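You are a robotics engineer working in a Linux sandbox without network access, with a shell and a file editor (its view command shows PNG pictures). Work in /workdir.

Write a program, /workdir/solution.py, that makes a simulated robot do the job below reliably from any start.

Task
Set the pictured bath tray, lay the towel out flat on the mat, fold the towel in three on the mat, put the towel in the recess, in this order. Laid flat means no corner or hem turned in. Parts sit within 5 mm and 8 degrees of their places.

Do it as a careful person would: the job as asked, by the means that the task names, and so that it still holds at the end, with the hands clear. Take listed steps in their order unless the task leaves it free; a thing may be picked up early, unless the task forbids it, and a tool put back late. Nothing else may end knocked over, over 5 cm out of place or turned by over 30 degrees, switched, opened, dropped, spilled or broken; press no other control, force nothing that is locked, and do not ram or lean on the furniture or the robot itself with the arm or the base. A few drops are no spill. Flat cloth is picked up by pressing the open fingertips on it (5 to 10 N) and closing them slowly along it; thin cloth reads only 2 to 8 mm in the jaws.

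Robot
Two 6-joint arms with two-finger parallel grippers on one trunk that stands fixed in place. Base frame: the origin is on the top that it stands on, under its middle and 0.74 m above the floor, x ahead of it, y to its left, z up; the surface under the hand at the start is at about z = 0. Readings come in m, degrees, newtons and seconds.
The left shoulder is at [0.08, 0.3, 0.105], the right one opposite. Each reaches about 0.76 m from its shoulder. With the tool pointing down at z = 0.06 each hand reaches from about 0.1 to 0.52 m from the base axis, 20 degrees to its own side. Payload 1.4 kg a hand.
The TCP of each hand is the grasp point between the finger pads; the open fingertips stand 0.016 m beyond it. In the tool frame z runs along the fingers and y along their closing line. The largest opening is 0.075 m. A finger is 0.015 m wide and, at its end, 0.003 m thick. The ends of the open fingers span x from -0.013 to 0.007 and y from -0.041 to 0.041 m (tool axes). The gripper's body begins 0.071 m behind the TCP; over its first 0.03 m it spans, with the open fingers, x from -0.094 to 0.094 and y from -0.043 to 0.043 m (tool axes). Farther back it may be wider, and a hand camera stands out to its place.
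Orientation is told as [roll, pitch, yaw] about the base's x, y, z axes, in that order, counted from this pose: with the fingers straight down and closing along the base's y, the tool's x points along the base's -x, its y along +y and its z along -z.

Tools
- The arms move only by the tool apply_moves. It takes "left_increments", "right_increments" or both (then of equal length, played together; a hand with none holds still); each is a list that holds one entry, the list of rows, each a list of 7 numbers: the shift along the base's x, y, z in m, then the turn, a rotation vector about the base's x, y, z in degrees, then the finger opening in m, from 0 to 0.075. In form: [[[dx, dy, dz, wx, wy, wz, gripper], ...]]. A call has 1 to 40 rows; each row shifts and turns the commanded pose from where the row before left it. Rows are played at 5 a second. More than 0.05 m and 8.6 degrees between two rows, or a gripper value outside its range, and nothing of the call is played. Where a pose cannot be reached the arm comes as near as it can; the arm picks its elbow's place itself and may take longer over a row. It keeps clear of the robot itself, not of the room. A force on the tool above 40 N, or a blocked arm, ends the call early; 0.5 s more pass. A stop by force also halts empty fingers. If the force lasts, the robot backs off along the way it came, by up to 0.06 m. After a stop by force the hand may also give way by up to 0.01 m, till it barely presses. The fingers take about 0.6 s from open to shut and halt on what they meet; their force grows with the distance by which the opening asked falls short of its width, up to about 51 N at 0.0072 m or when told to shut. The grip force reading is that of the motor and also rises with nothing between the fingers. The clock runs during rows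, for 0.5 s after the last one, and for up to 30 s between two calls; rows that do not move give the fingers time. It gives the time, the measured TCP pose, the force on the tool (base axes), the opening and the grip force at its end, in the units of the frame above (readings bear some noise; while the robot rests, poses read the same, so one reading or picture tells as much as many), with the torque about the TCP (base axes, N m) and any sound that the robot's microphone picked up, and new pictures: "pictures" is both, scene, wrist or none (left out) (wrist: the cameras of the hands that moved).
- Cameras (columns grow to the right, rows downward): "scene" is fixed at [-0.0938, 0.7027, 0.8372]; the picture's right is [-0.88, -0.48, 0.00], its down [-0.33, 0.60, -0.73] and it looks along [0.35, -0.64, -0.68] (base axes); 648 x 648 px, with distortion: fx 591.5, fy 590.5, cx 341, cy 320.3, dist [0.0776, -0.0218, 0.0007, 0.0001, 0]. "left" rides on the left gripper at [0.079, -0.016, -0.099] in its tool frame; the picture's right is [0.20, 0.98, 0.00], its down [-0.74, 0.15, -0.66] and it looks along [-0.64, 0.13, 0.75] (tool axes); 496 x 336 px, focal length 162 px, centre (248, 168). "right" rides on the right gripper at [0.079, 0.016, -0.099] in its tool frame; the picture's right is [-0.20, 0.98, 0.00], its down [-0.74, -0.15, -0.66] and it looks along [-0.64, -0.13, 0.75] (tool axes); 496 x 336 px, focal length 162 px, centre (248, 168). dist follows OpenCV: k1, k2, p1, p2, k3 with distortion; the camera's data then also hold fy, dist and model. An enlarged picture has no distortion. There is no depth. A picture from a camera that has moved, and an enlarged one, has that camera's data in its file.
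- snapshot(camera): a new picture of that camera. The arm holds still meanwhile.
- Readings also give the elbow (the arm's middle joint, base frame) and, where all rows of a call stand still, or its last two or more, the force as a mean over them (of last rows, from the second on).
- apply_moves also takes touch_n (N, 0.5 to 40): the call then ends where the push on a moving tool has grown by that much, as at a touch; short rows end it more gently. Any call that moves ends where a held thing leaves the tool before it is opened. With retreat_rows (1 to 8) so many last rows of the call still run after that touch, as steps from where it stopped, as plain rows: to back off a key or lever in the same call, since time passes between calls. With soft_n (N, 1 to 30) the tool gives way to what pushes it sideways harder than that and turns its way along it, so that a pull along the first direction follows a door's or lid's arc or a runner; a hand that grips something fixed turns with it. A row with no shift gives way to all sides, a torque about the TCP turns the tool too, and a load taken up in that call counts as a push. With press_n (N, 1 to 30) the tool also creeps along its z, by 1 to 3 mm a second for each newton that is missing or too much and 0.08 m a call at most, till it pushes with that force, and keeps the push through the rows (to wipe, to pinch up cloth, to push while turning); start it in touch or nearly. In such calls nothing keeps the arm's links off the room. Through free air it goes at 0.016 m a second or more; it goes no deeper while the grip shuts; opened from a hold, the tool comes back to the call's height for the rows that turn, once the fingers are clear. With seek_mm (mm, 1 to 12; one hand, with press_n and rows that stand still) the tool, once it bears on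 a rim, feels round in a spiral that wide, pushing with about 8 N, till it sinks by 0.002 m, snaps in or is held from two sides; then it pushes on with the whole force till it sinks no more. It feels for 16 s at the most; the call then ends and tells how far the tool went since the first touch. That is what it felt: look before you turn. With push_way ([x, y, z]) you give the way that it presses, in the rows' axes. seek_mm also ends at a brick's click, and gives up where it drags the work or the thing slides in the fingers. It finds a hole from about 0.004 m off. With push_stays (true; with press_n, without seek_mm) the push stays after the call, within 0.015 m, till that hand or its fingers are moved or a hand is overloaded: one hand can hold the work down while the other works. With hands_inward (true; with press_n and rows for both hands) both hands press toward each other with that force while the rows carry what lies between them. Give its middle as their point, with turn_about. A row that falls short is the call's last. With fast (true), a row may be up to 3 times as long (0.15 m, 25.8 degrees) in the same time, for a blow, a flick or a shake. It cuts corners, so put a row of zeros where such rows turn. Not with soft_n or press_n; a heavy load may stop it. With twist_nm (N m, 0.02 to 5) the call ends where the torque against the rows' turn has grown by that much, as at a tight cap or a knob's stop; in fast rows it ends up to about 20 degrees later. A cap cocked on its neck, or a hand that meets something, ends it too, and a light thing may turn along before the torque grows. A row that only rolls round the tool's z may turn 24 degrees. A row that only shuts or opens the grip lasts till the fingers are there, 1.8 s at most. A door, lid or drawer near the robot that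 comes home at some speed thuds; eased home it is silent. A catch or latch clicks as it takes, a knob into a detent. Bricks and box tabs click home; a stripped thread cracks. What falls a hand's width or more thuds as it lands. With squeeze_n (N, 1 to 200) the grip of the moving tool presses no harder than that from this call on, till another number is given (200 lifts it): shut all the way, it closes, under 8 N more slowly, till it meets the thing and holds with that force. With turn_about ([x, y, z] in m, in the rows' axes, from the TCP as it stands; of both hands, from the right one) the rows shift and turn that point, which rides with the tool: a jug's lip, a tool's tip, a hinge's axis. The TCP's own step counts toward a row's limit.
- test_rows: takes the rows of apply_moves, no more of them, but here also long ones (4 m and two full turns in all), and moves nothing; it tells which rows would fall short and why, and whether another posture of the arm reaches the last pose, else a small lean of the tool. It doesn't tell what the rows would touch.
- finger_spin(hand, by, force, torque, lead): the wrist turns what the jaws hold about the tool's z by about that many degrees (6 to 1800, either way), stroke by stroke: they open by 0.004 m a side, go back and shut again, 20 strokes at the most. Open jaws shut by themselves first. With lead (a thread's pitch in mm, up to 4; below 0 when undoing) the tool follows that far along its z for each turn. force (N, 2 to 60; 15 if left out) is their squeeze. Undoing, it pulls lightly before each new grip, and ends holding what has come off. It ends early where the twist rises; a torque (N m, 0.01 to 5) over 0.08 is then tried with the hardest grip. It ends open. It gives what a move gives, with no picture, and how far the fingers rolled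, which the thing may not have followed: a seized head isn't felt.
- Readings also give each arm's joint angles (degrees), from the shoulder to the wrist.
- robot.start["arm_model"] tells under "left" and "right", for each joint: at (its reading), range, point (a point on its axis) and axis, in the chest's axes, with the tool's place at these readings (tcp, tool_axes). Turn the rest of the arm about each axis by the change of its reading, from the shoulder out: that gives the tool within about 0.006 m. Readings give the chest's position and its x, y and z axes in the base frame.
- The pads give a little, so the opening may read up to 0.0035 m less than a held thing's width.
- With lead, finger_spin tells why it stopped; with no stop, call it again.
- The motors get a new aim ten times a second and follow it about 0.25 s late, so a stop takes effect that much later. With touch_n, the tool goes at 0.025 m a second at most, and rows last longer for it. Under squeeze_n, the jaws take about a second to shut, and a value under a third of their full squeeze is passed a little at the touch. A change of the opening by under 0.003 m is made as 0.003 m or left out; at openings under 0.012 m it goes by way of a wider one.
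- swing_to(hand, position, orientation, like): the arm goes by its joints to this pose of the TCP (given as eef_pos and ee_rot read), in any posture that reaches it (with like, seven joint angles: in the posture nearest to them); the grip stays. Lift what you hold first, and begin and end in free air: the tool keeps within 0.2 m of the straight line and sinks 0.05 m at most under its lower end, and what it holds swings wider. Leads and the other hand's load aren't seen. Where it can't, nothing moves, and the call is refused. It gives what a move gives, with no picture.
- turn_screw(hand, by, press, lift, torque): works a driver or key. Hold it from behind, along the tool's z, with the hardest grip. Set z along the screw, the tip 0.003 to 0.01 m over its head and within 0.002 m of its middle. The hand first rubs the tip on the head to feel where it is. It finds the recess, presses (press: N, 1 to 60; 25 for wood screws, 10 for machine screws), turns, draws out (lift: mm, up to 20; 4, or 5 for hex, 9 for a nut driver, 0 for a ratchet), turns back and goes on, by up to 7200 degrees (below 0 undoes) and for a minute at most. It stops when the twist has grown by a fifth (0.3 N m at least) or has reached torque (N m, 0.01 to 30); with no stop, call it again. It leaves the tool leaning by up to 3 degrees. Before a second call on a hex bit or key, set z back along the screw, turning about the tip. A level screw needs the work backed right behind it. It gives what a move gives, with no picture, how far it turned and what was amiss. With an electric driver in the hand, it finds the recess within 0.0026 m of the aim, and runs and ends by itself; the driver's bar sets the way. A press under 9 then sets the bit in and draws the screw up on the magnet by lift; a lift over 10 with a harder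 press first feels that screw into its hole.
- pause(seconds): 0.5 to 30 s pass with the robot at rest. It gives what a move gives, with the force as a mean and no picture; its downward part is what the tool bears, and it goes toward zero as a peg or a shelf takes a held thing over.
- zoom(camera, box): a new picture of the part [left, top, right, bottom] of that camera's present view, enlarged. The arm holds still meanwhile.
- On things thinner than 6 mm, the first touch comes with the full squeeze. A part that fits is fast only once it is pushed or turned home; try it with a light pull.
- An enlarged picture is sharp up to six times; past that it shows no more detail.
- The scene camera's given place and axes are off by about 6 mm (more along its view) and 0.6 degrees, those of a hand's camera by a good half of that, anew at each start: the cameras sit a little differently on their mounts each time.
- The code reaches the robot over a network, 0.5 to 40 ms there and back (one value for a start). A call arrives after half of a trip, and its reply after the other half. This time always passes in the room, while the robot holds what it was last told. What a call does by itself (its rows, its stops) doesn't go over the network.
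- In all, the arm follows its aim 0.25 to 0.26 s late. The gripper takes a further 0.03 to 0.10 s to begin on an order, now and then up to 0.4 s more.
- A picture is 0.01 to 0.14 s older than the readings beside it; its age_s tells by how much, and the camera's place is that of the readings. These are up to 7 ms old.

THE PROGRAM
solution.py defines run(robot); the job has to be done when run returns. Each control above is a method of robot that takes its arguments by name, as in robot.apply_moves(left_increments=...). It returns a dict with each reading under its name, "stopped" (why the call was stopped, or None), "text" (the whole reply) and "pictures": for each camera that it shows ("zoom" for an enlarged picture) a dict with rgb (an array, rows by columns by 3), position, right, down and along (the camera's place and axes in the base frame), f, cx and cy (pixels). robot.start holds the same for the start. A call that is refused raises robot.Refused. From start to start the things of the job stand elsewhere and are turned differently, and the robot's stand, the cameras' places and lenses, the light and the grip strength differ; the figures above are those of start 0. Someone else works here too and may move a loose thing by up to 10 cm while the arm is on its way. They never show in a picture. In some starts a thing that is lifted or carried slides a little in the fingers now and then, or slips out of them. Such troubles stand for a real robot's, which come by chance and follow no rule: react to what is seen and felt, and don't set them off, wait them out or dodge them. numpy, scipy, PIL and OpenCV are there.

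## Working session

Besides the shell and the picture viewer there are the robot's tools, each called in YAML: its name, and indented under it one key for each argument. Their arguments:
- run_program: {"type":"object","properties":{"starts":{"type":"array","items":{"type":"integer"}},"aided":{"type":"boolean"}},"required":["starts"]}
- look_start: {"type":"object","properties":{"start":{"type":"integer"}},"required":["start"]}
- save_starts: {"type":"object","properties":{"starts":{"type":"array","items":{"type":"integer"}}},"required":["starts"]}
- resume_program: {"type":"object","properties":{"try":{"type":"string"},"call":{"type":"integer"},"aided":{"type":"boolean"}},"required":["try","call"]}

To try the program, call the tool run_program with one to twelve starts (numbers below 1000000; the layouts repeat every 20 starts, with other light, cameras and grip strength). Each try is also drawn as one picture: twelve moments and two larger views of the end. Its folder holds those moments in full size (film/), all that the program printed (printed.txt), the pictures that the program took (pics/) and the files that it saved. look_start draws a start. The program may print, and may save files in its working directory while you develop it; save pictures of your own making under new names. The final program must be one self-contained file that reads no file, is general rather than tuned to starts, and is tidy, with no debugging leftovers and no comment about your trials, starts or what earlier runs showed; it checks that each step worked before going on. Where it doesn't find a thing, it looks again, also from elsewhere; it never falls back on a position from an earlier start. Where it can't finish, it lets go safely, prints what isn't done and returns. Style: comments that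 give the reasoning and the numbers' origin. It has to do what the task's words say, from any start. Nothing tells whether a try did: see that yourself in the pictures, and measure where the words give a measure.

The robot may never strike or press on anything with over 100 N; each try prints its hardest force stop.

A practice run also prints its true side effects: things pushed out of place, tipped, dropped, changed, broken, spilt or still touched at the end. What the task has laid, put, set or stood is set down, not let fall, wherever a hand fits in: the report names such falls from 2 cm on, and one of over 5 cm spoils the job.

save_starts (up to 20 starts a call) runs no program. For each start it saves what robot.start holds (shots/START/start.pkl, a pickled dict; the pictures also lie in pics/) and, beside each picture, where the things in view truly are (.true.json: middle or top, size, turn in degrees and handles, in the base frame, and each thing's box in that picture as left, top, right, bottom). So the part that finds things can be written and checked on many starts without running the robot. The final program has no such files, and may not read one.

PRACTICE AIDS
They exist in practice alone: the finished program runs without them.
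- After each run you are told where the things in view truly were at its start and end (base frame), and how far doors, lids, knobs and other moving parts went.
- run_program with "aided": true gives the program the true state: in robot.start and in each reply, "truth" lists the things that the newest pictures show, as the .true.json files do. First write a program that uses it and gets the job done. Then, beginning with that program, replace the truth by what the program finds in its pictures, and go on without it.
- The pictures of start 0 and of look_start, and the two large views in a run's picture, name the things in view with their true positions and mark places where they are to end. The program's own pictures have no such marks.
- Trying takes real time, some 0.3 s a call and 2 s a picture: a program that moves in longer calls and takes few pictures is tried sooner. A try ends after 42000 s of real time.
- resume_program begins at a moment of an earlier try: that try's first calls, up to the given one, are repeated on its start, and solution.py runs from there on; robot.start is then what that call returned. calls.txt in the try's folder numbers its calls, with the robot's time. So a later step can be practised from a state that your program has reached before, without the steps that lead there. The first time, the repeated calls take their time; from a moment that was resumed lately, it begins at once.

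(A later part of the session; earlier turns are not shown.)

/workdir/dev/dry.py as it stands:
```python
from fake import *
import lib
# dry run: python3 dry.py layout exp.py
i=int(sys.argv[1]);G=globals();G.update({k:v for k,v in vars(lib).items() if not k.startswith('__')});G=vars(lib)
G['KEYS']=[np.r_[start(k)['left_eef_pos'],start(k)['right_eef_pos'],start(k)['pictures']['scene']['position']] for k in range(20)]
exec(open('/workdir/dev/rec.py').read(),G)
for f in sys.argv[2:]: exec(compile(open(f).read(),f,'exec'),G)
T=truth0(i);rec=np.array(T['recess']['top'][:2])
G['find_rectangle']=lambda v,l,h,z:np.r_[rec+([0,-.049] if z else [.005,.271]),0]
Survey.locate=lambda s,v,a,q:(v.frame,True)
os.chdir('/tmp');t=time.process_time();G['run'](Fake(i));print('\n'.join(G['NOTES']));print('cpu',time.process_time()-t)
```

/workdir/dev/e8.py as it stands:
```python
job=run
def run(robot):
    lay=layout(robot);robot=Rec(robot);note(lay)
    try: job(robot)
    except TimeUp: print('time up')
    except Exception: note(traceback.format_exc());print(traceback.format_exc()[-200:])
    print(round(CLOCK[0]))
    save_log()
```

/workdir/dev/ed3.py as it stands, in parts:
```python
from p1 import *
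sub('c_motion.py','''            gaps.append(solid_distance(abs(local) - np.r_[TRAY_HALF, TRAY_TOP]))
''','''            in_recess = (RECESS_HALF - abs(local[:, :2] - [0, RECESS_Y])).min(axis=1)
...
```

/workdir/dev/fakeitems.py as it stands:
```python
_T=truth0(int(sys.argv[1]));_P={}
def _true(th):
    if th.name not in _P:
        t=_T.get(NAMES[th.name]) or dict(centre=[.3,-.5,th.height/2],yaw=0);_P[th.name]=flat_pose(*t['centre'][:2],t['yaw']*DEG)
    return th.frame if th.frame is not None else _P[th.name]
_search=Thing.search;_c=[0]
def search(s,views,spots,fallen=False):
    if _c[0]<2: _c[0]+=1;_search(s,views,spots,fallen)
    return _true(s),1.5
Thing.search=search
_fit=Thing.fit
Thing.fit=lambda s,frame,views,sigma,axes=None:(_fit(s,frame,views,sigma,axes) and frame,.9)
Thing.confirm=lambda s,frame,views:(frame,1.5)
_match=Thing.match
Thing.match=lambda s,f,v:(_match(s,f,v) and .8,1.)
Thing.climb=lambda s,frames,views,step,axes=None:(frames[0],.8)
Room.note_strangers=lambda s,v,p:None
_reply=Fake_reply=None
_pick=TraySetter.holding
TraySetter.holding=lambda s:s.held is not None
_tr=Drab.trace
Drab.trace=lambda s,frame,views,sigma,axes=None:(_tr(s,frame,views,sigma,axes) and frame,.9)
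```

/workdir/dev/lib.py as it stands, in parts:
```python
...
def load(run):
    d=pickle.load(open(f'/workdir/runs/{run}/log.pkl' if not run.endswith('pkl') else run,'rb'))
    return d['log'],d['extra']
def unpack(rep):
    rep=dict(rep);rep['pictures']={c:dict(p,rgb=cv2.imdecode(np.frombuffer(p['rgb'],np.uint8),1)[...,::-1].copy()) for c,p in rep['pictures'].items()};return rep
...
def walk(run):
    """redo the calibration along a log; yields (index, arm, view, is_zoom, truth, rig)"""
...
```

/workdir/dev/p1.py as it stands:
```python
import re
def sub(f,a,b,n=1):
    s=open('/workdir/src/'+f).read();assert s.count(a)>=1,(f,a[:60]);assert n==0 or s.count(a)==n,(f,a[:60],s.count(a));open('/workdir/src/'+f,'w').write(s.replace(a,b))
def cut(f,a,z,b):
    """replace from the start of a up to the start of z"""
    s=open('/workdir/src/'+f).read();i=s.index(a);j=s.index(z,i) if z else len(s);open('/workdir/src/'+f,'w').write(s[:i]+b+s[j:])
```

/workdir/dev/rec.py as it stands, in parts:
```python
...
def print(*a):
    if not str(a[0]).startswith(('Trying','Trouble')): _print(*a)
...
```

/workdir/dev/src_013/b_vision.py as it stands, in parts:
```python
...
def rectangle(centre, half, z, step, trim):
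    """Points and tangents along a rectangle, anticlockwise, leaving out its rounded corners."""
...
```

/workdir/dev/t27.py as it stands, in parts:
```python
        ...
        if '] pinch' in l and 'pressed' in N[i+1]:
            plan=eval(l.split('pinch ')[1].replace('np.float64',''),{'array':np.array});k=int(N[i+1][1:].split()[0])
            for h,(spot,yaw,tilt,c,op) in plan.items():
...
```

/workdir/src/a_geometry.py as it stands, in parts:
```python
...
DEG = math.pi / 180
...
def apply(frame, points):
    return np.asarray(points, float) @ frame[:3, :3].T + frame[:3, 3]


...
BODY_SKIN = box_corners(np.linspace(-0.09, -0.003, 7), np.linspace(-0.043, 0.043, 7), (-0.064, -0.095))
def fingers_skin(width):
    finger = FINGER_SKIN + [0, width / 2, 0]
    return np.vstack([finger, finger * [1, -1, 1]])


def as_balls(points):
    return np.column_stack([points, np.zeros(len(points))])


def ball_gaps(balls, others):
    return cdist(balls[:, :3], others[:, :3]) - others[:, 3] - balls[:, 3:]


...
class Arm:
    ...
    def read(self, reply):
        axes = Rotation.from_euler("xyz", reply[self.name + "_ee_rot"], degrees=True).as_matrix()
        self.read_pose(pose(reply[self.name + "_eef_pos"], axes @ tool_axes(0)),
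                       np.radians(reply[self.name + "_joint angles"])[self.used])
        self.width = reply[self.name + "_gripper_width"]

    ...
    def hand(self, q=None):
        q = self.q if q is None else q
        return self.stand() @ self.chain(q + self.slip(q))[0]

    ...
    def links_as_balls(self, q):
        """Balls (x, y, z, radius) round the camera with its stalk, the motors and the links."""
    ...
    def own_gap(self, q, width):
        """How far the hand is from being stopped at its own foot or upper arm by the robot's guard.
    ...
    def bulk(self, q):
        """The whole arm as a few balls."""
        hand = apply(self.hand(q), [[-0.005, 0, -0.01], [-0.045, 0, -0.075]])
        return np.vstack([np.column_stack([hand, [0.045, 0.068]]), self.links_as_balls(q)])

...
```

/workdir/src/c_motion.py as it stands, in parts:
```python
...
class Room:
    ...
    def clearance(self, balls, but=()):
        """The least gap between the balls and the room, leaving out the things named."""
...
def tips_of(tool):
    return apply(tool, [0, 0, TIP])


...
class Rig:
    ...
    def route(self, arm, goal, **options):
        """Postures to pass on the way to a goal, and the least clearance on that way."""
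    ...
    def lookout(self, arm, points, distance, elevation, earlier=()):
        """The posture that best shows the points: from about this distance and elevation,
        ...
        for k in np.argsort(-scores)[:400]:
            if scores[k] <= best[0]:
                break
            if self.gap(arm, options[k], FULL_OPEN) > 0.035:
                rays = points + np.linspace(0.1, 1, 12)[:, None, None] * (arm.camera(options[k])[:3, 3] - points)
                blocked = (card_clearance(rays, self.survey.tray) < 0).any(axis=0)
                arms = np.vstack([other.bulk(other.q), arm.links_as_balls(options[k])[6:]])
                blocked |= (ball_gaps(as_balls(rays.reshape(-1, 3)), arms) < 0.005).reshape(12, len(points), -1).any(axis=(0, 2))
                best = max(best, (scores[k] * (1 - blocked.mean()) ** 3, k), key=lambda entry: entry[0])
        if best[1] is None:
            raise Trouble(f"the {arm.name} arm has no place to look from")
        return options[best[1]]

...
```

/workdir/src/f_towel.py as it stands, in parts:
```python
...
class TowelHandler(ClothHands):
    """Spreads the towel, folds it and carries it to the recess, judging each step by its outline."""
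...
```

View /workdir/v/s.png

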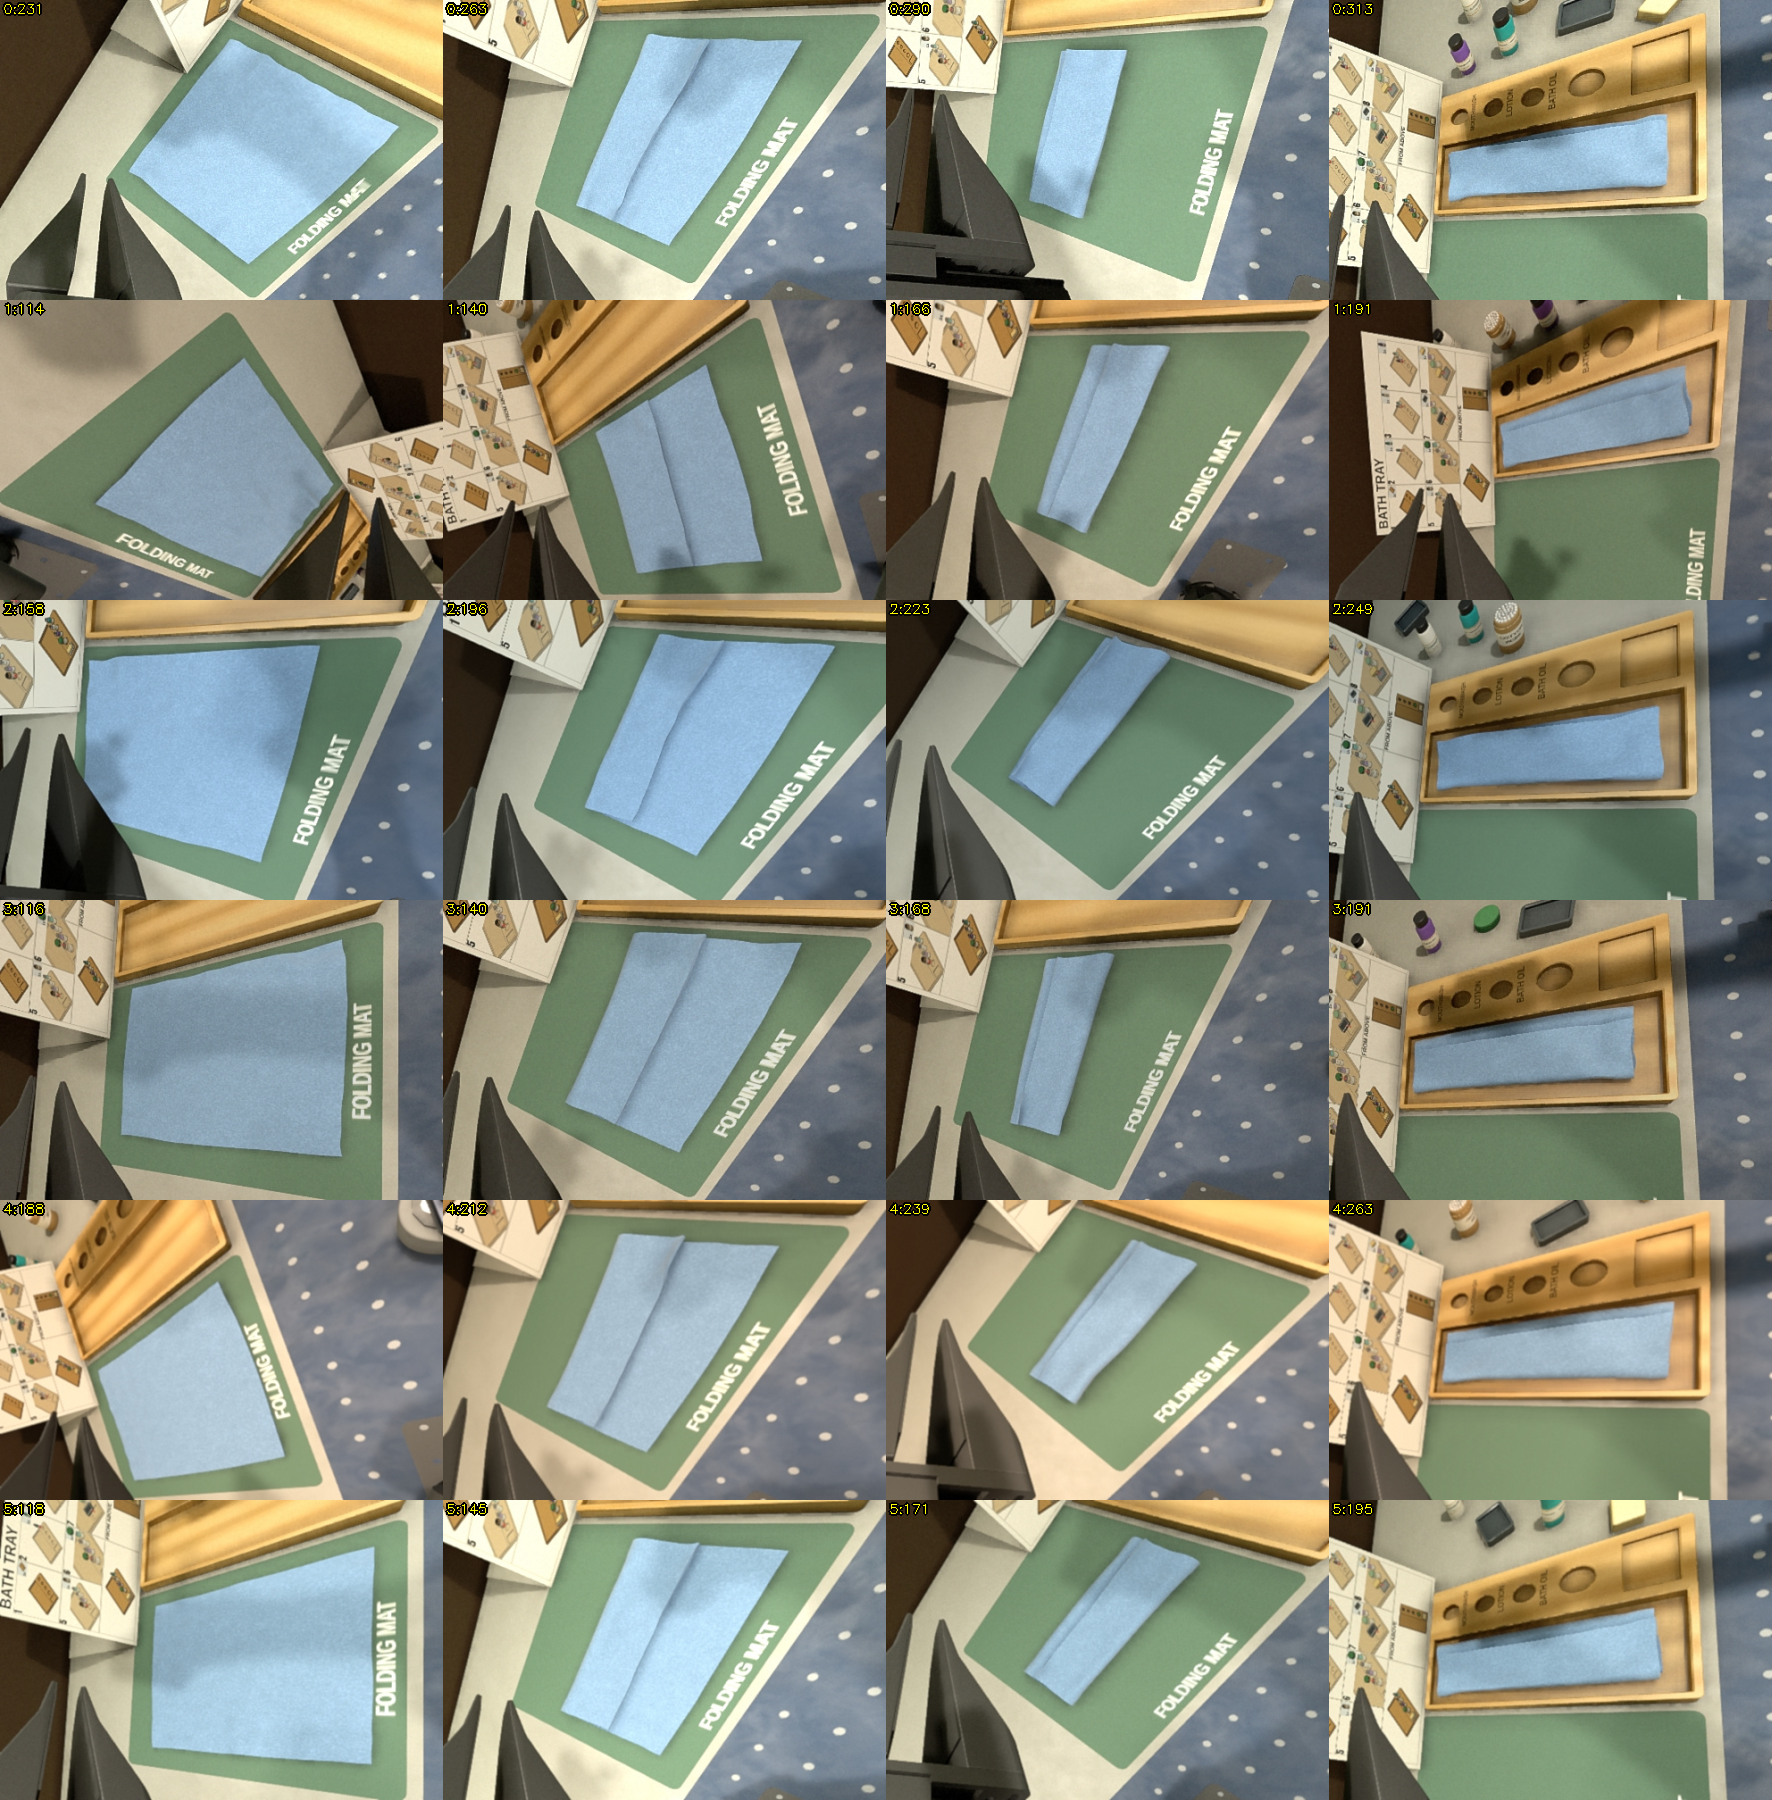

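```bash
cd /workdir/dev; cat > t74.py <<'E'
from lib import *
for k,arm,v,z,truth,rig in walk('020_start9'): pass
log,_=load('020_start9')
for name,kw,rep,w in log[70:]:
    if 'left_ee_rot' in rep:
        for a in rig.arms:a.read(rep)
        print(name,list(kw),rep['stopped'],rig.left.q/DEG,rig.right.q/DEG,tips_of(rig.left.hand()))
h=TowelHandler(rig);arm=rig.left
rim=rectangle((0, 0), (0.17, 0.17), 0.0, 0.085, 0.0)[:, :3]
goal=rig.lookout(arm,h.target[:3,3]+rim,.42,85*DEG);print(goal/DEG)
def parts(arm,q,width):
    tool,other,links=arm.hand(q),rig.other(arm),arm.links_as_balls(q)
    F=as_balls(apply(tool,fingers_skin(width)));B=np.vstack([as_balls(apply(tool,BODY_SKIN)),links])
    return (np.array([rig.room.clearance(F),rig.room.clearance(B),arm.own_gap(q,width),ball_gaps(np.vstack([F,B]),other.bulk(other.q)).min()-.022])*1000).round()
stops,least=rig.route(arm,goal,width=arm.width);print(least,np.array(stops)/DEG,arm.margin)
for a,b in zip(stops,stops[1:]):
    for s in np.linspace(0,1,9): q=a+s*(b-a);print((q/DEG).round(),parts(arm,q,arm.width),tips_of(arm.hand(q)))
pickle.dump((rig.left.q,rig.right.q,rig.left.error,goal),open('/tmp/stuck.pkl','wb'))
E
python3 t74.py; cat ../runs/020_start9/printed.txt | tail -3
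```

```text
apply_moves ['press_n', 'push_way', 'left_increments', 'right_increments'] None [  8.43  -21.96  145.703  56.929  89.259 -79.079] [ 58.077  17.92  105.804  52.068  88.191 102.931] [0.207 0.318 0.005]
apply_moves ['press_n', 'push_way', 'left_increments', 'right_increments'] None [  8.282 -21.395 146.042  54.791  89.192 -79.11 ] [ 58.151  16.314 109.003  47.122  87.757 104.137] [0.213 0.317 0.002]
apply_moves ['left_increments', 'right_increments'] None [  8.419 -23.985 140.603  61.993  89.15  -78.959] [ 58.32   14.781 105.881  55.986  87.753 104.257] [0.216 0.316 0.031]
apply_moves ['left_increments', 'right_increments'] None [  8.321 -24.828 120.797  82.513  88.962 -79.351] [ 58.243  12.154  86.986  76.887  87.688 104.015] [0.217 0.315 0.12 ]
apply_moves ['right_increments'] None [  8.177 -24.773 120.734  83.015  88.867 -79.504] [  0.148 -15.233  89.839  80.295  90.133   0.497] [0.215 0.316 0.12 ]
apply_moves ['left_increments'] None [  54.133  -25.313   75.505   80.825  114.856 -110.487] [  0.016 -15.367  90.061  80.205  90.137  -0.348] [0.284 0.177 0.409]
[  53.817  -25.      76.      80.     115.    -110.   ]
0.11235879772870208 [[  54.133  -25.313   75.505   80.825  114.856 -110.487]
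 [  53.817  -25.      76.      80.     115.    -110.   ]] 0.0
[  54.  -25.   76.   81.  115. -110.] [132. 113. 157. 349.] [0.284 0.177 0.409]
[  54.  -25.   76.   81.  115. -110.] [132. 113. 157. 348.] [0.284 0.177 0.409]
[  54.  -25.   76.   81.  115. -110.] [132. 113. 157. 348.] [0.285 0.177 0.409]
[  54.  -25.   76.   81.  115. -110.] [132. 113. 158. 348.] [0.285 0.177 0.409]
[  54.  -25.   76.   80.  115. -110.] [132. 113. 158. 347.] [0.285 0.176 0.408]
[  54.  -25.   76.   80.  115. -110.] [132. 113. 158. 347.] [0.286 0.176 0.408]
[  54.  -25.   76.   80.  115. -110.] [132. 113. 158. 347.] [0.286 0.176 0.408]
[  54.  -25.   76.   80.  115. -110.] [132. 112. 158. 346.] [0.287 0.176 0.408]
[  54.  -25.   76.   80.  115. -110.] [133. 112. 159. 346.] [0.287 0.176 0.408]
<run_path>.Trouble: the towel was not found

156
```

```bash
cd /workdir/dev; cat >> t74.py <<'E'
print('----')
goal=rig.lookout(arm,np.array([.25,.165,0])+rim,.42,85*DEG,[v]);print(goal/DEG)
stops,least=rig.route(arm,goal,width=arm.width);print(least,np.array(stops)/DEG,arm.margin)
for a,b in zip(stops,stops[1:]):
    for s in np.linspace(0,1,9): q=a+s*(b-a);print((q/DEG).round(),parts(arm,q,arm.width),tips_of(arm.hand(q)))
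cv2.imwrite('../v/s.png',np.hstack([unpack(log[j][2])['pictures'][c]['rgb'][...,::-1] for j,c in((-2,'left'),(-1,'zoom'))]))
E
python3 t74.py | sed -n '/----/,$p'
```

```text
----
[ 35.423 -25.     76.     80.     90.    110.   ]
0.04882725609135906 [[  54.133  -25.313   75.505   80.825  114.856 -110.487]
 [  35.423  -25.      76.      80.      90.     110.   ]] 0.0
[  54.  -25.   76.   81.  115. -110.] [132. 113. 157. 349.] [0.284 0.177 0.409]
[ 52. -25.  76.  81. 112. -83.] [141. 117. 157. 353.] [0.278 0.19  0.39 ]
[ 49. -25.  76.  81. 109. -55.] [135. 117. 123. 364.] [0.266 0.193 0.369]
[ 47. -25.  76.  81. 106. -28.] [143. 117.  78. 353.] [0.251 0.185 0.353]
[ 45. -25.  76.  80. 102.  -0.] [160. 117.  71. 358.] [0.237 0.17  0.345]
[ 42. -25.  76.  80.  99.  27.] [141. 116. 108. 362.] [0.228 0.15  0.345]
[ 40. -25.  76.  80.  96.  55.] [135.  67. 159. 341.] [0.227 0.131 0.355]
[ 38. -25.  76.  80.  93.  82.] [144.  49. 159. 310.] [0.233 0.117 0.37 ]
[ 35. -25.  76.  80.  90. 110.] [139.  74. 159. 307.] [0.247 0.112 0.387]
```

View /workdir/v/s.png

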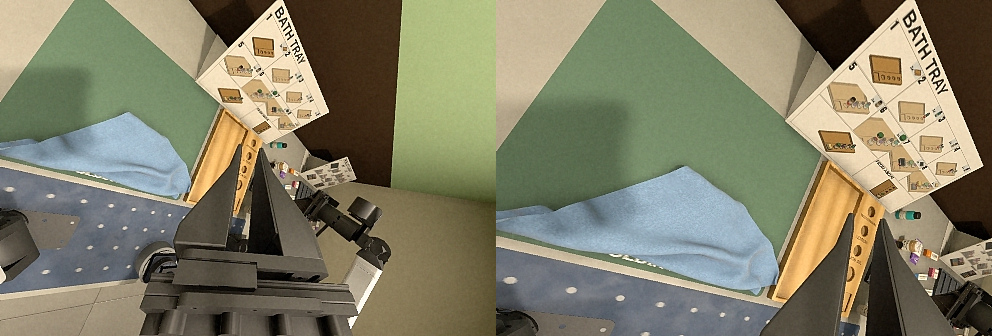

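```bash
cd /workdir/dev; python3 - <<'E'
from p1 import *
sub('c_motion.py','''                best = max(best, (scores[k] * (1 - blocked.mean()) ** 3, k), key=lambda entry: entry[0])
''','''                score = scores[k] * (1 - blocked.mean()) ** 3
                if score > best[0] and self.route(arm, options[k])[1] > -0.002:
                    best = (score, k)
''')
E
for s in 1 3 4 5 6 7 13; do grep -B6 "no hold" ../runs/020_start$s/notes.txt | grep -v "pair\|TOWEL" | sed 's/array//g; s/np.float64//g' | cut -c1-210; echo; done; grep -h "CUT\|UNBEND" ../runs/020_start*/notes.txt | cut -c1-200
```

```text
[0 0s] 1
[22 45s] pinch {'left': (([0.291, 0.41 ]), -5, 0, 0.0, 0.034)}
[28 60s] pressed l: tip[292. 411.   6.] F[0.5, 0.4, 8.6] w0.0335
[29 61s] shut l: tip[293. 417.   6.] F[0.8, 0.2, 7.0] w0.0
[29 61s] TROUBLE the fingers have no hold on the towel

[37 80s] released l: tip[469. -66.   9.] F[5.2, -3.7, 7.2] w0.039
[42 87s] pinch {'left': (([0.346, 0.261]), -28, 0, 0.0, 0.034), 'right': (([0.251, 0.031]), -20, 0, 0.0, 0.034)}
[52 103s] pressed l: tip[346. 261.   3.] F[1.2, -1.5, 8.6] w0.0342 r: tip[249.  30.   5.] F[2.2, 1.7, 7.8] w0.0339
[53 105s] shut l: tip[344. 254.   4.] F[2.4, 1.5, 8.2] w0.0 r: tip[255.  42.   4.] F[-1.9, -4.8, 6.3] w0.0036
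[53 105s] TROUBLE the fingers have no hold on the towel

[38 84s] released l: tip[487. -52.   6.] F[-1.4, 1.3, 1.6] w0.0394
[43 92s] pinch {'left': (([0.375, 0.275]), -19, 0, 0.0, 0.034), 'right': (([0.298, 0.063]), 33, 0, 0.0, 0.034)}
[51 106s] pressed l: tip[376. 276.   2.] F[1.5, -1.5, 7.8] w0.0343 r: tip[300.  64.   2.] F[3.5, 3.6, 6.1] w0.0343
[52 108s] shut l: tip[375. 269.   2.] F[3.3, 2.0, 7.6] w0.0037 r: tip[296.  69.   2.] F[-2.1, -4.0, 5.1] w0.0
[52 108s] TROUBLE the fingers have no hold on the towel

[42 98s] released l: tip[474. -60.   8.] F[-4.1, 3.1, 4.2] w0.0386
[47 106s] pinch {'left': (([0.397, 0.199]), -75, 0, 0.0, 0.034), 'right': (([ 0.445, -0.045]), 11, 4, 0.0, 0.034)}
[56 122s] pressed l: tip[398. 200.   5.] F[0.9, -0.4, 8.5] w0.0337 r: tip[446. -44.  10.] F[4.6, 2.5, 8.6] w0.0335
[57 124s] shut l: tip[396. 198.   5.] F[2.1, -0.9, 8.2] w0.0062 r: tip[446. -35.   8.] F[-5.5, -4.6, 5.3] w0.0
[57 124s] TROUBLE the fingers have no hold on the towel

[67 139s] released l: tip[489. 209.   4.] F[5.9, -3.1, 6.6] w0.0389 r: tip[500.   4.   8.] F[-3.5, -1.5, 3.2] w0.0389
[79 156s] tow -1 False {'left': ([-0.049, -0.011]), 'right': ([-0.061, -0.012])} 0.0
[79 156s] pinch {'left': (([0.267, 0.215]), 3, 0, 0.0, 0.034), 'right': (([ 0.281, -0.033]), 3, 0, 0.0, 0.034)}
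[87 169s] pressed l: tip[262. 216.   3.] F[2.6, 0.5, 8.6] w0.0342 r: tip[283. -32.   2.] F[2.2, -0.1, 9.2] w0.0339
[88 170s] shut l: tip[263. 207.   3.] F[-2.5, 3.9, 8.2] w0.005 r: tip[283. -20.   2.] F[-1.5, -4.2, 6.1] w0.0
[88 170s] TROUBLE the fingers have no hold on the towel

[0 0s] 7
[22 49s] pinch {'left': (([0.341, 0.377]), -11, 0, 0.0, 0.034)}
[28 63s] pressed l: tip[342. 377.   4.] F[-0.2, 0.7, 7.7] w0.0338
[29 69s] shut l: tip[343. 378.   4.] F[0.1, 1.2, 9.2] w0.0
[29 69s] TROUBLE the fingers have no hold on the towel

[41 87s] released l: tip[429. -51.   9.] F[5.4, -4.5, 6.7] w0.0386
[52 102s] pinch {'left': (([0.353, 0.206]), -30, 0, 0.0, 0.034), 'right': (([ 0.257, -0.029]), 66, 0, 0.5, 0.034)}
[59 115s] pressed l: tip[355. 207.   4.] F[-0.6, -0.2, 8.7] w0.0335 r: tip[258. -28.   3.] F[0.9, 1.5, 8.6] w0.0339
[60 117s] shut l: tip[352. 200.   4.] F[3.0, 1.0, 8.5] w0.0 r: tip[258. -28.   2.] F[0.3, 1.2, 8.0] w0.0059
[60 117s] TROUBLE the fingers have no hold on the towel

[68 134s] CUT [('left', 'row 21: joint 4 at its end (1 is at the shoulder); short by 0.018 m')]
```

```bash
cd /workdir/dev; (python3 dry.py 13 /workdir/dev/e8.py /workdir/dev/fakecloth.py /workdir/dev/fakeitems.py > /tmp/a 2>&1 & python3 dry.py 1 /workdir/dev/e8.py /workdir/dev/fakecloth.py /workdir/dev/fakeitems.py > /tmp/b 2>&1; wait); for f in a b; do grep -i "trouble\|error\|cpu\|UNRE\|FAILED\|done\|park" /tmp/$f | cut -c1-200 | head -20; echo; done; cat ../src/e_tray.py
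```

```text
[271 212s] FAILED the dish could not be put in its place
[273 215s] FAILED the soap has no dish to go on
[419 310s] FAILED the dish could not be put in its place
[421 312s] FAILED the soap has no dish to go on
[438 336s] TROUBLE the right arm has no clear way
[467 360s] TROUBLE the right arm has no clear way
[496 383s] TROUBLE the right arm has no clear way
[525 406s] TROUBLE the right arm has no clear way
[554 430s] TROUBLE the right arm has no clear way
[583 453s] TROUBLE the right arm has no clear way
[603 468s] FAILED the dish could not be put in its place
[605 470s] FAILED the soap has no dish to go on
[607 472s] TRAY DONE ['mouthwash', 'lotion', 'bath oil', 'tub', 'lid']
[757 688s] TOWEL DONE True
[773 710s] TROUBLE the right arm has no clear way
[802 734s] TROUBLE the right arm has no clear way
[831 757s] TROUBLE the right arm has no clear way
[860 781s] TROUBLE the right arm has no clear way
[889 804s] TROUBLE the right arm has no clear way
[918 827s] TROUBLE the right arm has no clear way

[185 180s] TRAY DONE ['mouthwash', 'lotion', 'bath oil', 'tub', 'lid', 'dish', 'soap']
[328 389s] TOWEL DONE True
cpu 44.632376761



# ---------------------------------------------------------------- setting the tray

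SURE = 0.85  # a score of `Thing.confirm` that the right thing nearly always passes
# Newtons. 12 is many times any part's weight, and gentle enough for the card tub; the long dish
# needs more, or it swings between the fingertips.
SQUEEZE = collections.defaultdict(lambda: 12, dish=25)
DISH_WALL = 0.004
# The height of each part's foot above that of what it sits in or on.
FLOOR = {"mouthwash": 0.008, "lotion": 0.008, "bath oil": 0.008, "tub": 0.012,
         "lid": 0.066, "dish": 0.017, "soap": 0.0115}
RESTS_ON = {"lid": "tub", "soap": "dish"}
# How high above its foot each part is held: the tall ones at the TCP, the flat ones at the
# fingertips, which then stay above the table and above the rim of what receives them.
HOLD_HEIGHT = {"mouthwash": 0.052, "lotion": 0.052, "bath oil": 0.052, "tub": 0.046,
               "lid": 0.004, "dish": 0.009, "soap": 0.011}

# Where a part is to stand, the height of the rim round that place, and what it rests on.
Place = collections.namedtuple("Place", "frame rim support")
# The hand's poses at a part and clear above it, and how wide the fingers stand in between.
Reach = collections.namedtuple("Reach", "cost tool hover opening width")


def holds(thing):
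    """Ways to hold a part, grouped by what stays the same when it is turned into its place.

    Each is the tool's pose in the part's frame; the fingers lean only about their closing line."""
    groups = {}
    for spin in range(0, 360, 12 if thing.round else 90):
        lengthwise = not thing.round and spin % 180 == 90
        width, middles = 2 * thing.half[0 if lengthwise else 1], [0.0]
        if width > 0.06:  # the dish is too long for the jaws, but its end walls can be pinched
            width, middles = DISH_WALL, (thing.half[0] - DISH_WALL / 2) * np.array([-1, 1])
        for tilt, middle in itertools.product(range(-56, 57, 7), middles):
            axes = tool_axes(spin * DEG, tilt * DEG)
            pad = [0, 0, 0] if thing.height > 0.04 else bearing_edge(tilt * DEG)
            hold = pose([middle, 0, HOLD_HEIGHT[thing.name]] - axes @ pad, axes)
            groups.setdefault((tilt, width, np.sign(middle * axes[0, 1])), []).append(hold)
    return groups


def strain(arm, q):
    """A cost for postures near a joint's limit or with the wrist turned far."""
    margins = np.minimum(q - arm.limits[:, 0], arm.limits[:, 1] - q)
    margins[2] = q[2] - 28 * DEG
    return float(np.maximum(1 - margins / (15 * DEG), 0).sum() + abs(q[4] - 90 * DEG) / 3 + abs(q[5]) / 8)


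def sits(thing, goal, frame):
    """Whether a part is in its place, with a little to spare on the task's 5 mm and 8 degrees."""
    off = inverse(goal) @ frame
    turn = 0.0 if thing.round else wrap(heading(off[:3, 0]), math.pi)
    return norm(off[:2, 3]) < 0.0045 and abs(off[2, 3]) < 0.004 and off[2, 2] > math.cos(6 * DEG) and abs(turn) < 7 * DEG


class TraySetter:
    """Finds the loose parts and puts each into its place with the arm on the tray's side."""

    def __init__(self, rig):
        self.rig, self.room = rig, rig.room
        self.arm = min(rig.arms, key=lambda arm: norm(arm.foot[:2] - rig.survey.tray[:2, 3]))
        self.parts = {thing.name: thing for thing in tray_parts()}
        self.placed, self.missed = [], []  # names of the parts that are in place, and of those that were moved
        self.held = self.grasp = self.width = None  # the part in the hand, its pose there, its width
        self.tried = []  # the hand's axes at the earlier picks of the present part

    def seat(self, thing):
        """The place where a part belongs."""
        tray, floor = self.rig.survey.tray, FLOOR[thing.name]
        if thing.name in HOLE_X:
            return Place(tray @ pose([HOLE_X[thing.name], ROW_Y, floor]), TRAY_TOP, "tray")
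        if thing.name == "dish":
            return Place(tray @ flat_pose(POCKET_X, ROW_Y, 90 * DEG, floor), TRAY_TOP, "tray")
        base = self.parts[RESTS_ON[thing.name]]
        if base.name not in self.placed:
            raise Trouble(f"the {thing.name} has no {base.name} to go on")
        x, y, _ = base.middle
        z = FLOOR[base.name]
        return Place(flat_pose(x, y, heading(base.frame[:3, 0]), z + floor), z + base.height, base.name)

    def parking(self, thing):
        """A free place on the table, in easy reach, at which to set a part down and take it anew."""
        spots = self.spots(wide=False)[::7]
        spots = spots[abs(np.linalg.norm(spots - self.arm.foot, axis=1) - 0.33) < 0.07]

        def worth(spot):  # 8 cm of room are enough; beyond that, near the tray is better
            room = self.room.clearance(as_balls([spot + 0.01 * UP]), ("table", thing.name))
            return min(room, 0.08) - 0.05 * norm(spot - self.rig.survey.tray[:3, 3])

        spot = max(spots, key=worth)
        return Place(flat_pose(*spot[:2], self.arm.bearing(spot)), 0.0, "table")

    # -- finding

    def spots(self, wide):
        """Where loose parts may be: beside the tray, or else anywhere within the arm's reach."""
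        tray, arm = self.rig.survey.tray, self.arm
        spots = apply(tray, table_grid((-0.36, 0.36), (-0.6, 0.3) if wide else (-0.42, -0.13), 0.006).reshape(-1, 3))
        local, from_foot = apply(inverse(tray), spots), spots[:, :2] - arm.foot[:2]
        on_tray = (abs(local[:, :2]) < TRAY_HALF).all(axis=1)
        in_recess = (abs(local[:, :2] - [0, RECESS_Y]) < RECESS_HALF).all(axis=1)
        spots[:, 2] = np.select([in_recess, on_tray], [RECESS_FLOOR, TRAY_TOP])
        on_foot_plate = (abs(from_foot) < [0.06, 0.115]).all(axis=1)
        return spots[~on_foot_plate & (np.linalg.norm(from_foot, axis=1) < 0.72) & (card_clearance(spots, tray) > 0.01)]

    def take_stock(self, wanted):
        """Find the parts that are still loose, from new sides and farther round till `wanted` is sure."""
        loose = [name for name in ("lid", "mouthwash", "bath oil", "tub", "lotion", "soap", "dish")
                 if name not in self.placed]  # the most distinct ones first
        views = []
        for count in range(1, 12):
            spots = self.spots(wide=count > 7)
            if wanted.frame is not None and count <= 7:  # it can't be far from where it last was
                around = self.spots(wide=True)
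                around = around[np.linalg.norm(around[:, :2] - wanted.middle[:2], axis=1) < 0.16]
                spots = around if count > 4 else np.unique(np.vstack([spots, around]).round(6), axis=0)
            views.append(self.rig.look_at(self.arm, spots[::len(spots) // 70 + 1], 0.33, 70 * DEG, views[-3:]))
            if count < 3:
                continue
            found = {name: self.parts[name] for name in self.placed}
            for thing in (self.parts[name] for name in loose):
                frame, score = self.find(thing, views[-3:], spots, found.values())
                note('stock', count, thing.name, round(score, 2), err(self.rig, thing, frame))
                if score > SURE:
                    thing.frame, found[thing.name] = frame, thing
                elif thing is not wanted and thing.name in self.room.things and not self.gone(thing, views[-3:]):
                    found[thing.name] = thing
            self.room.things = found
            self.room.note_strangers(views[-3:], self.spots(wide=True))
            if len(found) == len(self.parts) or (wanted.name in found and count > 3):
                return
        raise Trouble(f"the {wanted.name} was not found")

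    def find(self, thing, views, spots, others):
        """A part's best pose and score: where it last was, else upright, else fallen over, else leaning."""
        views = [view.without([other.corners() for other in others]) for view in views]
        for other in others:
            spots = spots[other.distance(spots) > 0.012]
        best = (None, -math.inf) if thing.frame is None else thing.confirm(thing.frame, views)
        if best[1] < SURE + 0.4:
            upright = thing.search(views, spots)
            if upright[1] > best[1] + 0.3 * (best[1] > SURE):
                best = upright
        # The more poses are tried, the better some other thing fits, so these need a higher score.
        if best[1] < SURE:
            frame, score = thing.search(views, spots, fallen=True)
            best = max(best, (frame, score - 0.25), key=lambda entry: entry[1])
        if best[1] < SURE and thing.frame is not None:
            frame, score = thing.search_leaning(views)
            best = max(best, (frame, score - 0.1), key=lambda entry: entry[1])
        return best

    def gone(self, thing, views):
        """Whether a part is missing from a place that the pictures show well."""
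        views = [view.without([other.corners() for other in self.room.things.values() if other is not thing])
                 for view in views if norm(thing.middle - view.eye) < 0.4]
        return thing.match(thing.frame, views)[1] > 0.8 and thing.climb([thing.frame], views, 0.004)[1] < 0.12

    def inspect(self, thing, frame):
        """A whole and an enlarged picture of a part at about this pose; the rest is masked in the second."""
        view = self.rig.look(self.arm, [thing.corners(frame)])
        close = self.rig.look_closer(self.arm, view, (thing.corners(frame)[::5, None] + 0.022 * BALL[::5]).reshape(-1, 3))
        distance = norm(apply(frame, thing.height / 2 * UP) - view.eye)
        return view, close.without([other.corners() for other in self.room.things.values()
                                    if other is not thing and norm(other.middle - view.eye) < distance - 0.03])

    # -- planning

    def reach(self, thing, frame, hold, width, near, inserting):
        """The best straight way between a hover and a hold on a part at this pose, or None."""
        rig, arm, tool = self.rig, self.arm, frame @ hold
        if abs(tool[2, 1]) > 0.15 or (inserting and arm.solve(shifted(tool, 0.035 * UP)) is None):
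            return None
        load = [apply(inverse(hold), thing.skin)]
        clearing = thing.corners(frame)[:, 2].max() + 0.02 - tips_of(tool)[2]
        # From 6 cm the camera sees the part well; a strained arm may not get that far back.
        ways = [(UP, 0.06, 0.0), (UP - tool[:3, 2], 0.06, 0.3), (-tool[:3, 2], 0.06, 0.3)][:1 if tool[2, 2] < -0.99 else 3]
        best = None
        for back, rise, awkward in ways + [(UP, 0.035, 0.5)] * inserting:
            hover = shifted(tool, max(clearing, rise) * back / max(back[2], 0.3))
            way = [arm.solve(between(tool, hover, share)) for share in (0, 0.35, 0.7, 1)]
            if any(q is None for q in way):
                continue
            for slack, penalty in ((0.016, 0), (0.009, 0.4)) if inserting else ((0.03, 0), (0.018, 0.4)):
                opening = min(width + slack, FULL_OPEN)
                gap = min(rig.gap(arm, q, opening, load, near=(*near, thing.name)) for q in way)
                cost = (strain(arm, way[0]) + strain(arm, way[-1])) / 2 + awkward
                cost += 2.5 * max(1 - gap / 0.018, 0) ** 2 + penalty
                if not inserting:  # a hold that has not worked is unlikely to work again
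                    cost += 0.5 * sum(norm(axes - tool[:3, :3]) < 0.25 for axes in self.tried)
                if gap > 0.002 and (best is None or cost < best.cost):
                    best = Reach(cost, tool, hover, opening, width)
                if gap > 0.015:
                    return best
        return best

    def best_reach(self, thing, options, width, near, inserting=False):
        """The cheapest reach among (pose of the part, hold) options; the least strained are tried first."""
        postures = [(self.arm.solve(frame @ hold, 4 * DEG), frame, hold) for frame, hold in options]
        ranked = sorted(((strain(self.arm, q), frame, hold) for q, frame, hold in postures if q is not None),
                        key=lambda entry: entry[0])
        best = None
        for least, frame, hold in ranked:
            if best and least > best.cost:
                break
            reach = self.reach(thing, frame, hold, width, near, inserting)
            if reach and (best is None or reach.cost < best.cost):
                best = reach
        return best

    def plan_setting(self, thing, hold, width, place):
        step = 12 if thing.round or place.support == "table" else 180
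        options = [(place.frame @ flat_pose(0, 0, turn * DEG), hold) for turn in range(0, 360, step)]
        return self.best_reach(thing, options, width, ("table", "tray", place.support), inserting=True)

    def plan_picking(self, thing, place):
        """The best reach for the part among those that can also set it down at the place, or None."""
        near = ("table",) if thing.corners()[:, 2].min() < 0.003 else ("table", "tray", "tub", "dish")
        least, best = math.inf, None
        for (tilt, width, _), group in sorted(holds(thing).items(), key=lambda entry: abs(entry[0][0])):
            # Upright fingers across the part's short side give the surest hold.
            cost = abs(tilt) / 45 + 0.5 * (width > 2 * thing.half[1]) + 2.0 * (width == DISH_WALL)
            picking = cost < least and self.best_reach(thing, [(thing.frame, hold) for hold in group], width, near)
            if picking and cost + picking.cost < least:
                setting = self.plan_setting(thing, group[0], width, place)
                if setting and cost + picking.cost + setting.cost < least:
                    least, best = cost + picking.cost + setting.cost, picking
        return best

    # -- doing

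    def holding(self):
        return self.held is not None and abs(self.arm.width - self.width) < min(0.006, 0.75 * self.width)

    def pick(self, thing, place, reach):
        """Take a part, after a last look from above it, so that it can be set down at the place."""
        rig, arm = self.rig, self.arm
        for looks_left in (2, 1, 0):
            if reach is None:
                raise Trouble(f"the {thing.name} is out of reach")
            note('pick plan', thing.name, round(reach.cost, 1), 'tilt', round(math.asin(-reach.tool[2, 0]) / DEG), reach.opening, place.support)
            rig.travel(arm, arm.solve(reach.hover), reach.opening, rest=1)
            view, close = self.inspect(thing, thing.frame)
            frame, score = thing.refind(close)
            note('last look', view.fitted, round(score, 2), err(rig, thing, frame))
            if score < 0.8 * SURE:
                raise Trouble(f"the {thing.name} is no longer where it was")
            for other in self.room.things.values():  # a part that has been moved may now be in the way
                if other.name not in (thing.name, *self.placed, *self.missed) and self.gone(other, [view]):
                    self.missed.append(other.name)
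                    raise Trouble(f"the {other.name} is no longer where it was")
            change, thing.frame = frame @ inverse(thing.frame), frame
            if thing.round and frame[2, 2] > 0.9:  # its turn means nothing
                change = pose(frame[:3, 3] - (inverse(change) @ frame)[:3, 3])
            tool, hover = change @ reach.tool, change @ reach.hover
            if norm(tool[:3, 3] - reach.tool[:3, 3]) < 0.012 or not looks_left:
                break
            reach = self.plan_picking(thing, place)
        self.tried.append(reach.tool[:3, :3])
        # The picture tells where the hand truly is; the moves are made relative to that.
        local = arm.camera() @ inverse(view.frame)
        aim, tool, hover = apply(inverse(frame), tool[:3, 3]), local @ tool, local @ hover
        rig.slide({arm: between(hover, tool, 0.25)})
        rig.slide({arm: tool}, step=0.018)
        rig.settle({arm: tool}, 0.0015)
        grasp = inverse(arm.hand()) @ local @ frame
        rig.set_grip({arm: 0.0}, rest=2, squeeze_n=SQUEEZE[thing.name])
        grasp[1, 3] -= apply(grasp, aim)[1]  # the fingers centre what they grip
        self.held, self.grasp, self.width = thing, grasp, reach.width
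        del self.room.things[thing.name]
        note('gripped', arm.width, reach.width, err(rig, thing, thing.frame))
        if not self.holding():
            self.let_go(reach.opening, hover)
            raise Trouble(f"the fingers missed the {thing.name}")
        rig.slide({arm: between(tool, hover, min(1.0, 0.04 / (hover[2, 3] - tool[2, 3])))}, step=0.02)

    def let_go(self, opening, hover):
        self.held = None
        self.rig.set_grip({self.arm: opening}, rest=1)
        self.rig.slide({self.arm: hover}, step=0.022)

    def track(self):
        """Refit the held part's pose in the hand. Returns what turns a true pose into one for the arm's model."""
        arm, thing = self.arm, self.held
        if not self.holding():
            raise Trouble(f"the {thing.name} has slipped out of the fingers")
        view, close = self.inspect(thing, arm.hand() @ self.grasp)
        local = arm.camera() @ inverse(view.frame)
        hand = inverse(local) @ arm.hand()
        expected = hand @ self.grasp
        frame, share = thing.refind_held(expected, close, hand)
        note('held', view.fitted, round(share, 2), 'at', (frame[:3, 3] * 1000).round(1), 'moved', ((frame - expected)[:3, 3] * 1000).round(1), err(self.rig, thing, frame))
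        thing.frame = frame if share > 0.3 else expected
        self.grasp = inverse(hand) @ thing.frame
        return local

    def carry_over(self, place):
        """Bring the held part above the place. Returns the reach, and the pose that the part is to get."""
        rig, arm, thing = self.rig, self.arm, self.held
        reach = self.plan_setting(thing, inverse(self.grasp), self.width, place)
        if reach is None:
            raise Trouble(f"the {thing.name} cannot be brought to its place as it is held")
        goal = arm.solve(shifted(reach.tool, (place.rim - place.frame[2, 3] + 0.016) * UP))
        load = apply(self.grasp, thing.skin)
        if self.room.clearance(as_balls(apply(arm.hand(), load))) < 0.006:  # it would drag along what it is in
            rig.sweep({arm: [shifted(arm.hand(), 0.03 * UP)]}, step=0.015)
        rig.travel(arm, goal, rest=1, load=[load], near=("table",))
        return reach, reach.tool @ self.grasp

    def set_down(self, place):
        """Lower the held part into its place, looking at it between the moves, and let go."""
        rig, arm, thing = self.rig, self.arm, self.held
        depth = place.rim - place.frame[2, 3]
        probe = min(depth, 0.007)  # shallow enough not to tip a part that lands on the rim
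        # A miss is first put down to the arm's drift on the way down. After that the aim is
        # moved, first along the line of sight, where pictures are least sure.
        nudges = [np.array(nudge) * 0.002 for nudge in ((0, 0), (0, 0), (1, 0), (-1, 0), (0, 1), (0, -1))]
        reach, local, aimed, drift = None, self.track(), 0, np.zeros(3)
        for _ in range(24):
            if reach is None or norm((goal @ inverse(self.grasp) - reach.tool)[:3]) > 0.2:  # it has turned in the hand
                reach, goal = self.carry_over(place)
                local, aimed = self.track(), 0
                continue
            sight = unit((goal[:3, 3] - arm.camera()[:3, 3]) * [1, 1, 0])
            aim, grasp = shifted(goal, nudges[0] @ [sight, np.cross(UP, sight)]), self.grasp
            tool = local @ shifted(aim, -drift) @ inverse(grasp)
            over = shifted(tool, (depth + 0.003) * UP)
            if norm((arm.hand() - over)[:3, 3]) > 0.003 and aimed < 3:
                rig.slide({arm: over}, step=0.01)
                rig.settle({arm: over}, 0.0012)
                local, aimed = self.track(), aimed + 1
                continue
            rig.slide({arm: shifted(tool, (depth - probe) * UP)}, step=0.005, rest=1)
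            local = self.track()
            note('probe', ((thing.frame[:3, 3] - goal[:3, 3]) * 1000).round(1), round((arm.hand() - tool)[2, 3] * 1000, 1), depth - probe, 'drift', (drift * 1000).round(1), LOG[-3][2].get('right_ft_force'))
            if thing.frame[2, 3] < place.rim - probe + 0.004 and thing.frame[2, 2] > math.cos(7 * DEG):
                rig.slide({arm: shifted(arm.hand(), (goal[2, 3] - thing.frame[2, 3] - 0.001) * UP)}, step=0.005, rest=1)
                note('down', round((arm.hand() - tool)[2, 3] * 1000, 1), LOG[-1][2].get('right_ft_force'))
                thing.frame = inverse(local) @ arm.hand() @ self.grasp
                return self.let_go(reach.opening, shifted(arm.hand(), (reach.hover - reach.tool)[:3, 3]))
            drift = np.clip(drift + 0.8 * (inverse(local) @ arm.hand() @ grasp - aim)[:3, 3] * [1, 1, 0], -0.004, 0.004)
            rig.slide({arm: shifted(arm.hand(), 0.016 * UP)}, step=0.01)
            local, aimed, nudges = self.track(), 0, nudges[1:]
            if not nudges:
                break
        raise Trouble(f"the {thing.name} does not go into its place")

    def check(self, thing, goal):
        """Measure where a part has come to rest, from more sides before it counts as misplaced or lost."""
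        rig, views, closes = self.rig, [], []
        self.room.things[thing.name] = thing
        for count in range(3):
            if count:
                rig.travel(self.arm, rig.lookout(self.arm, thing.corners()[::9], 0.16, 50 * DEG, views), AJAR, rest=1)
            view, close = self.inspect(thing, goal)
            views, closes = views + [view], closes + [close]
            frame, score = thing.refind_set(goal, closes)
            note('CHECK', thing.name, count, view.fitted, round(score, 2), ((frame[:3, 3] - goal[:3, 3]) * 1000).round(1), err(self.rig, thing, frame), TRUTH.get(NAMES[thing.name], {}).get('centre'))
            if score > 0.7 * SURE and sits(thing, goal, frame):
                break
        if score <= 0.7 * SURE:
            raise Trouble(f"the {thing.name} is not where it was set down")
        thing.frame = frame

    def free_hand(self):
        """After trouble: set down whatever is still held, as low as it can go, and raise the hand."""
        rig, arm, thing = self.rig, self.arm, self.held
        if self.holding():
            with excused():
                return self.set_down(self.parking(thing))
        if self.holding():
            skin = apply(arm.hand() @ self.grasp, thing.skin)
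            drop = next(z for z in np.arange(0, 1, 0.002) if self.room.clearance(as_balls(skin - z * UP)) < 0.001)
            with excused():
                rig.sweep({arm: [shifted(arm.hand(), -drop * UP)]}, step=0.01)
            thing.frame = arm.hand() @ self.grasp
        opening = max(arm.grip, min(self.width + 0.016, FULL_OPEN)) if thing else arm.grip
        self.held = None
        with excused():
            rig.set_grip({arm: opening}, rest=1)
            rig.sweep({arm: [shifted(arm.hand(), max(0.13 - arm.hand()[2, 3], 0.01) * UP)]}, step=0.022)

    def put(self, thing):
        """Put a part into its place, starting over from a new look whenever something goes wrong."""
        self.tried = []
        for attempts_left in range(6, -1, -1):
            place = self.seat(thing)
            if thing.name not in self.room.things:
                self.take_stock(thing)
            if sits(thing, place.frame, thing.frame):
                return self.placed.append(thing.name)
            if attempts_left == 0:
                raise Trouble(f"the {thing.name} could not be put in its place")
            try:
                reach = self.plan_picking(thing, place)
                if reach is None and any(self.plan_setting(thing, group[0], width, place)
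                                         for (_, width, _), group in holds(thing).items()):
                    place = self.parking(thing)
                    reach = self.plan_picking(thing, place)
                self.pick(thing, place, reach)
                self.set_down(place)
                self.check(thing, thing.frame if place.support == "table" else place.frame)
            except Trouble as trouble:
                print(f"Trying again: {trouble}.")
                note('TROUBLE', trouble)
                self.room.things.pop(thing.name, None)
                self.free_hand()

    def missing(self):
        return [thing for thing in self.parts.values() if thing.name not in self.placed]

    def review(self):
        """Look along the parts that were put in, and strike off those that are no longer there."""
        things, views = [self.parts[name] for name in self.placed], []
        for _ in range(3 if things else 0):
            views.append(self.rig.look_at(self.arm, np.array([thing.middle for thing in things]), 0.2, 50 * DEG, views))
        for thing in reversed(things):  # a part that still bears its lid or soap is there too, if half hidden
            if not any(RESTS_ON.get(name) == thing.name for name in self.placed) and self.gone(thing, views):
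                note('GONE', thing.name)
                self.placed.remove(thing.name)
                del self.room.things[thing.name]
```

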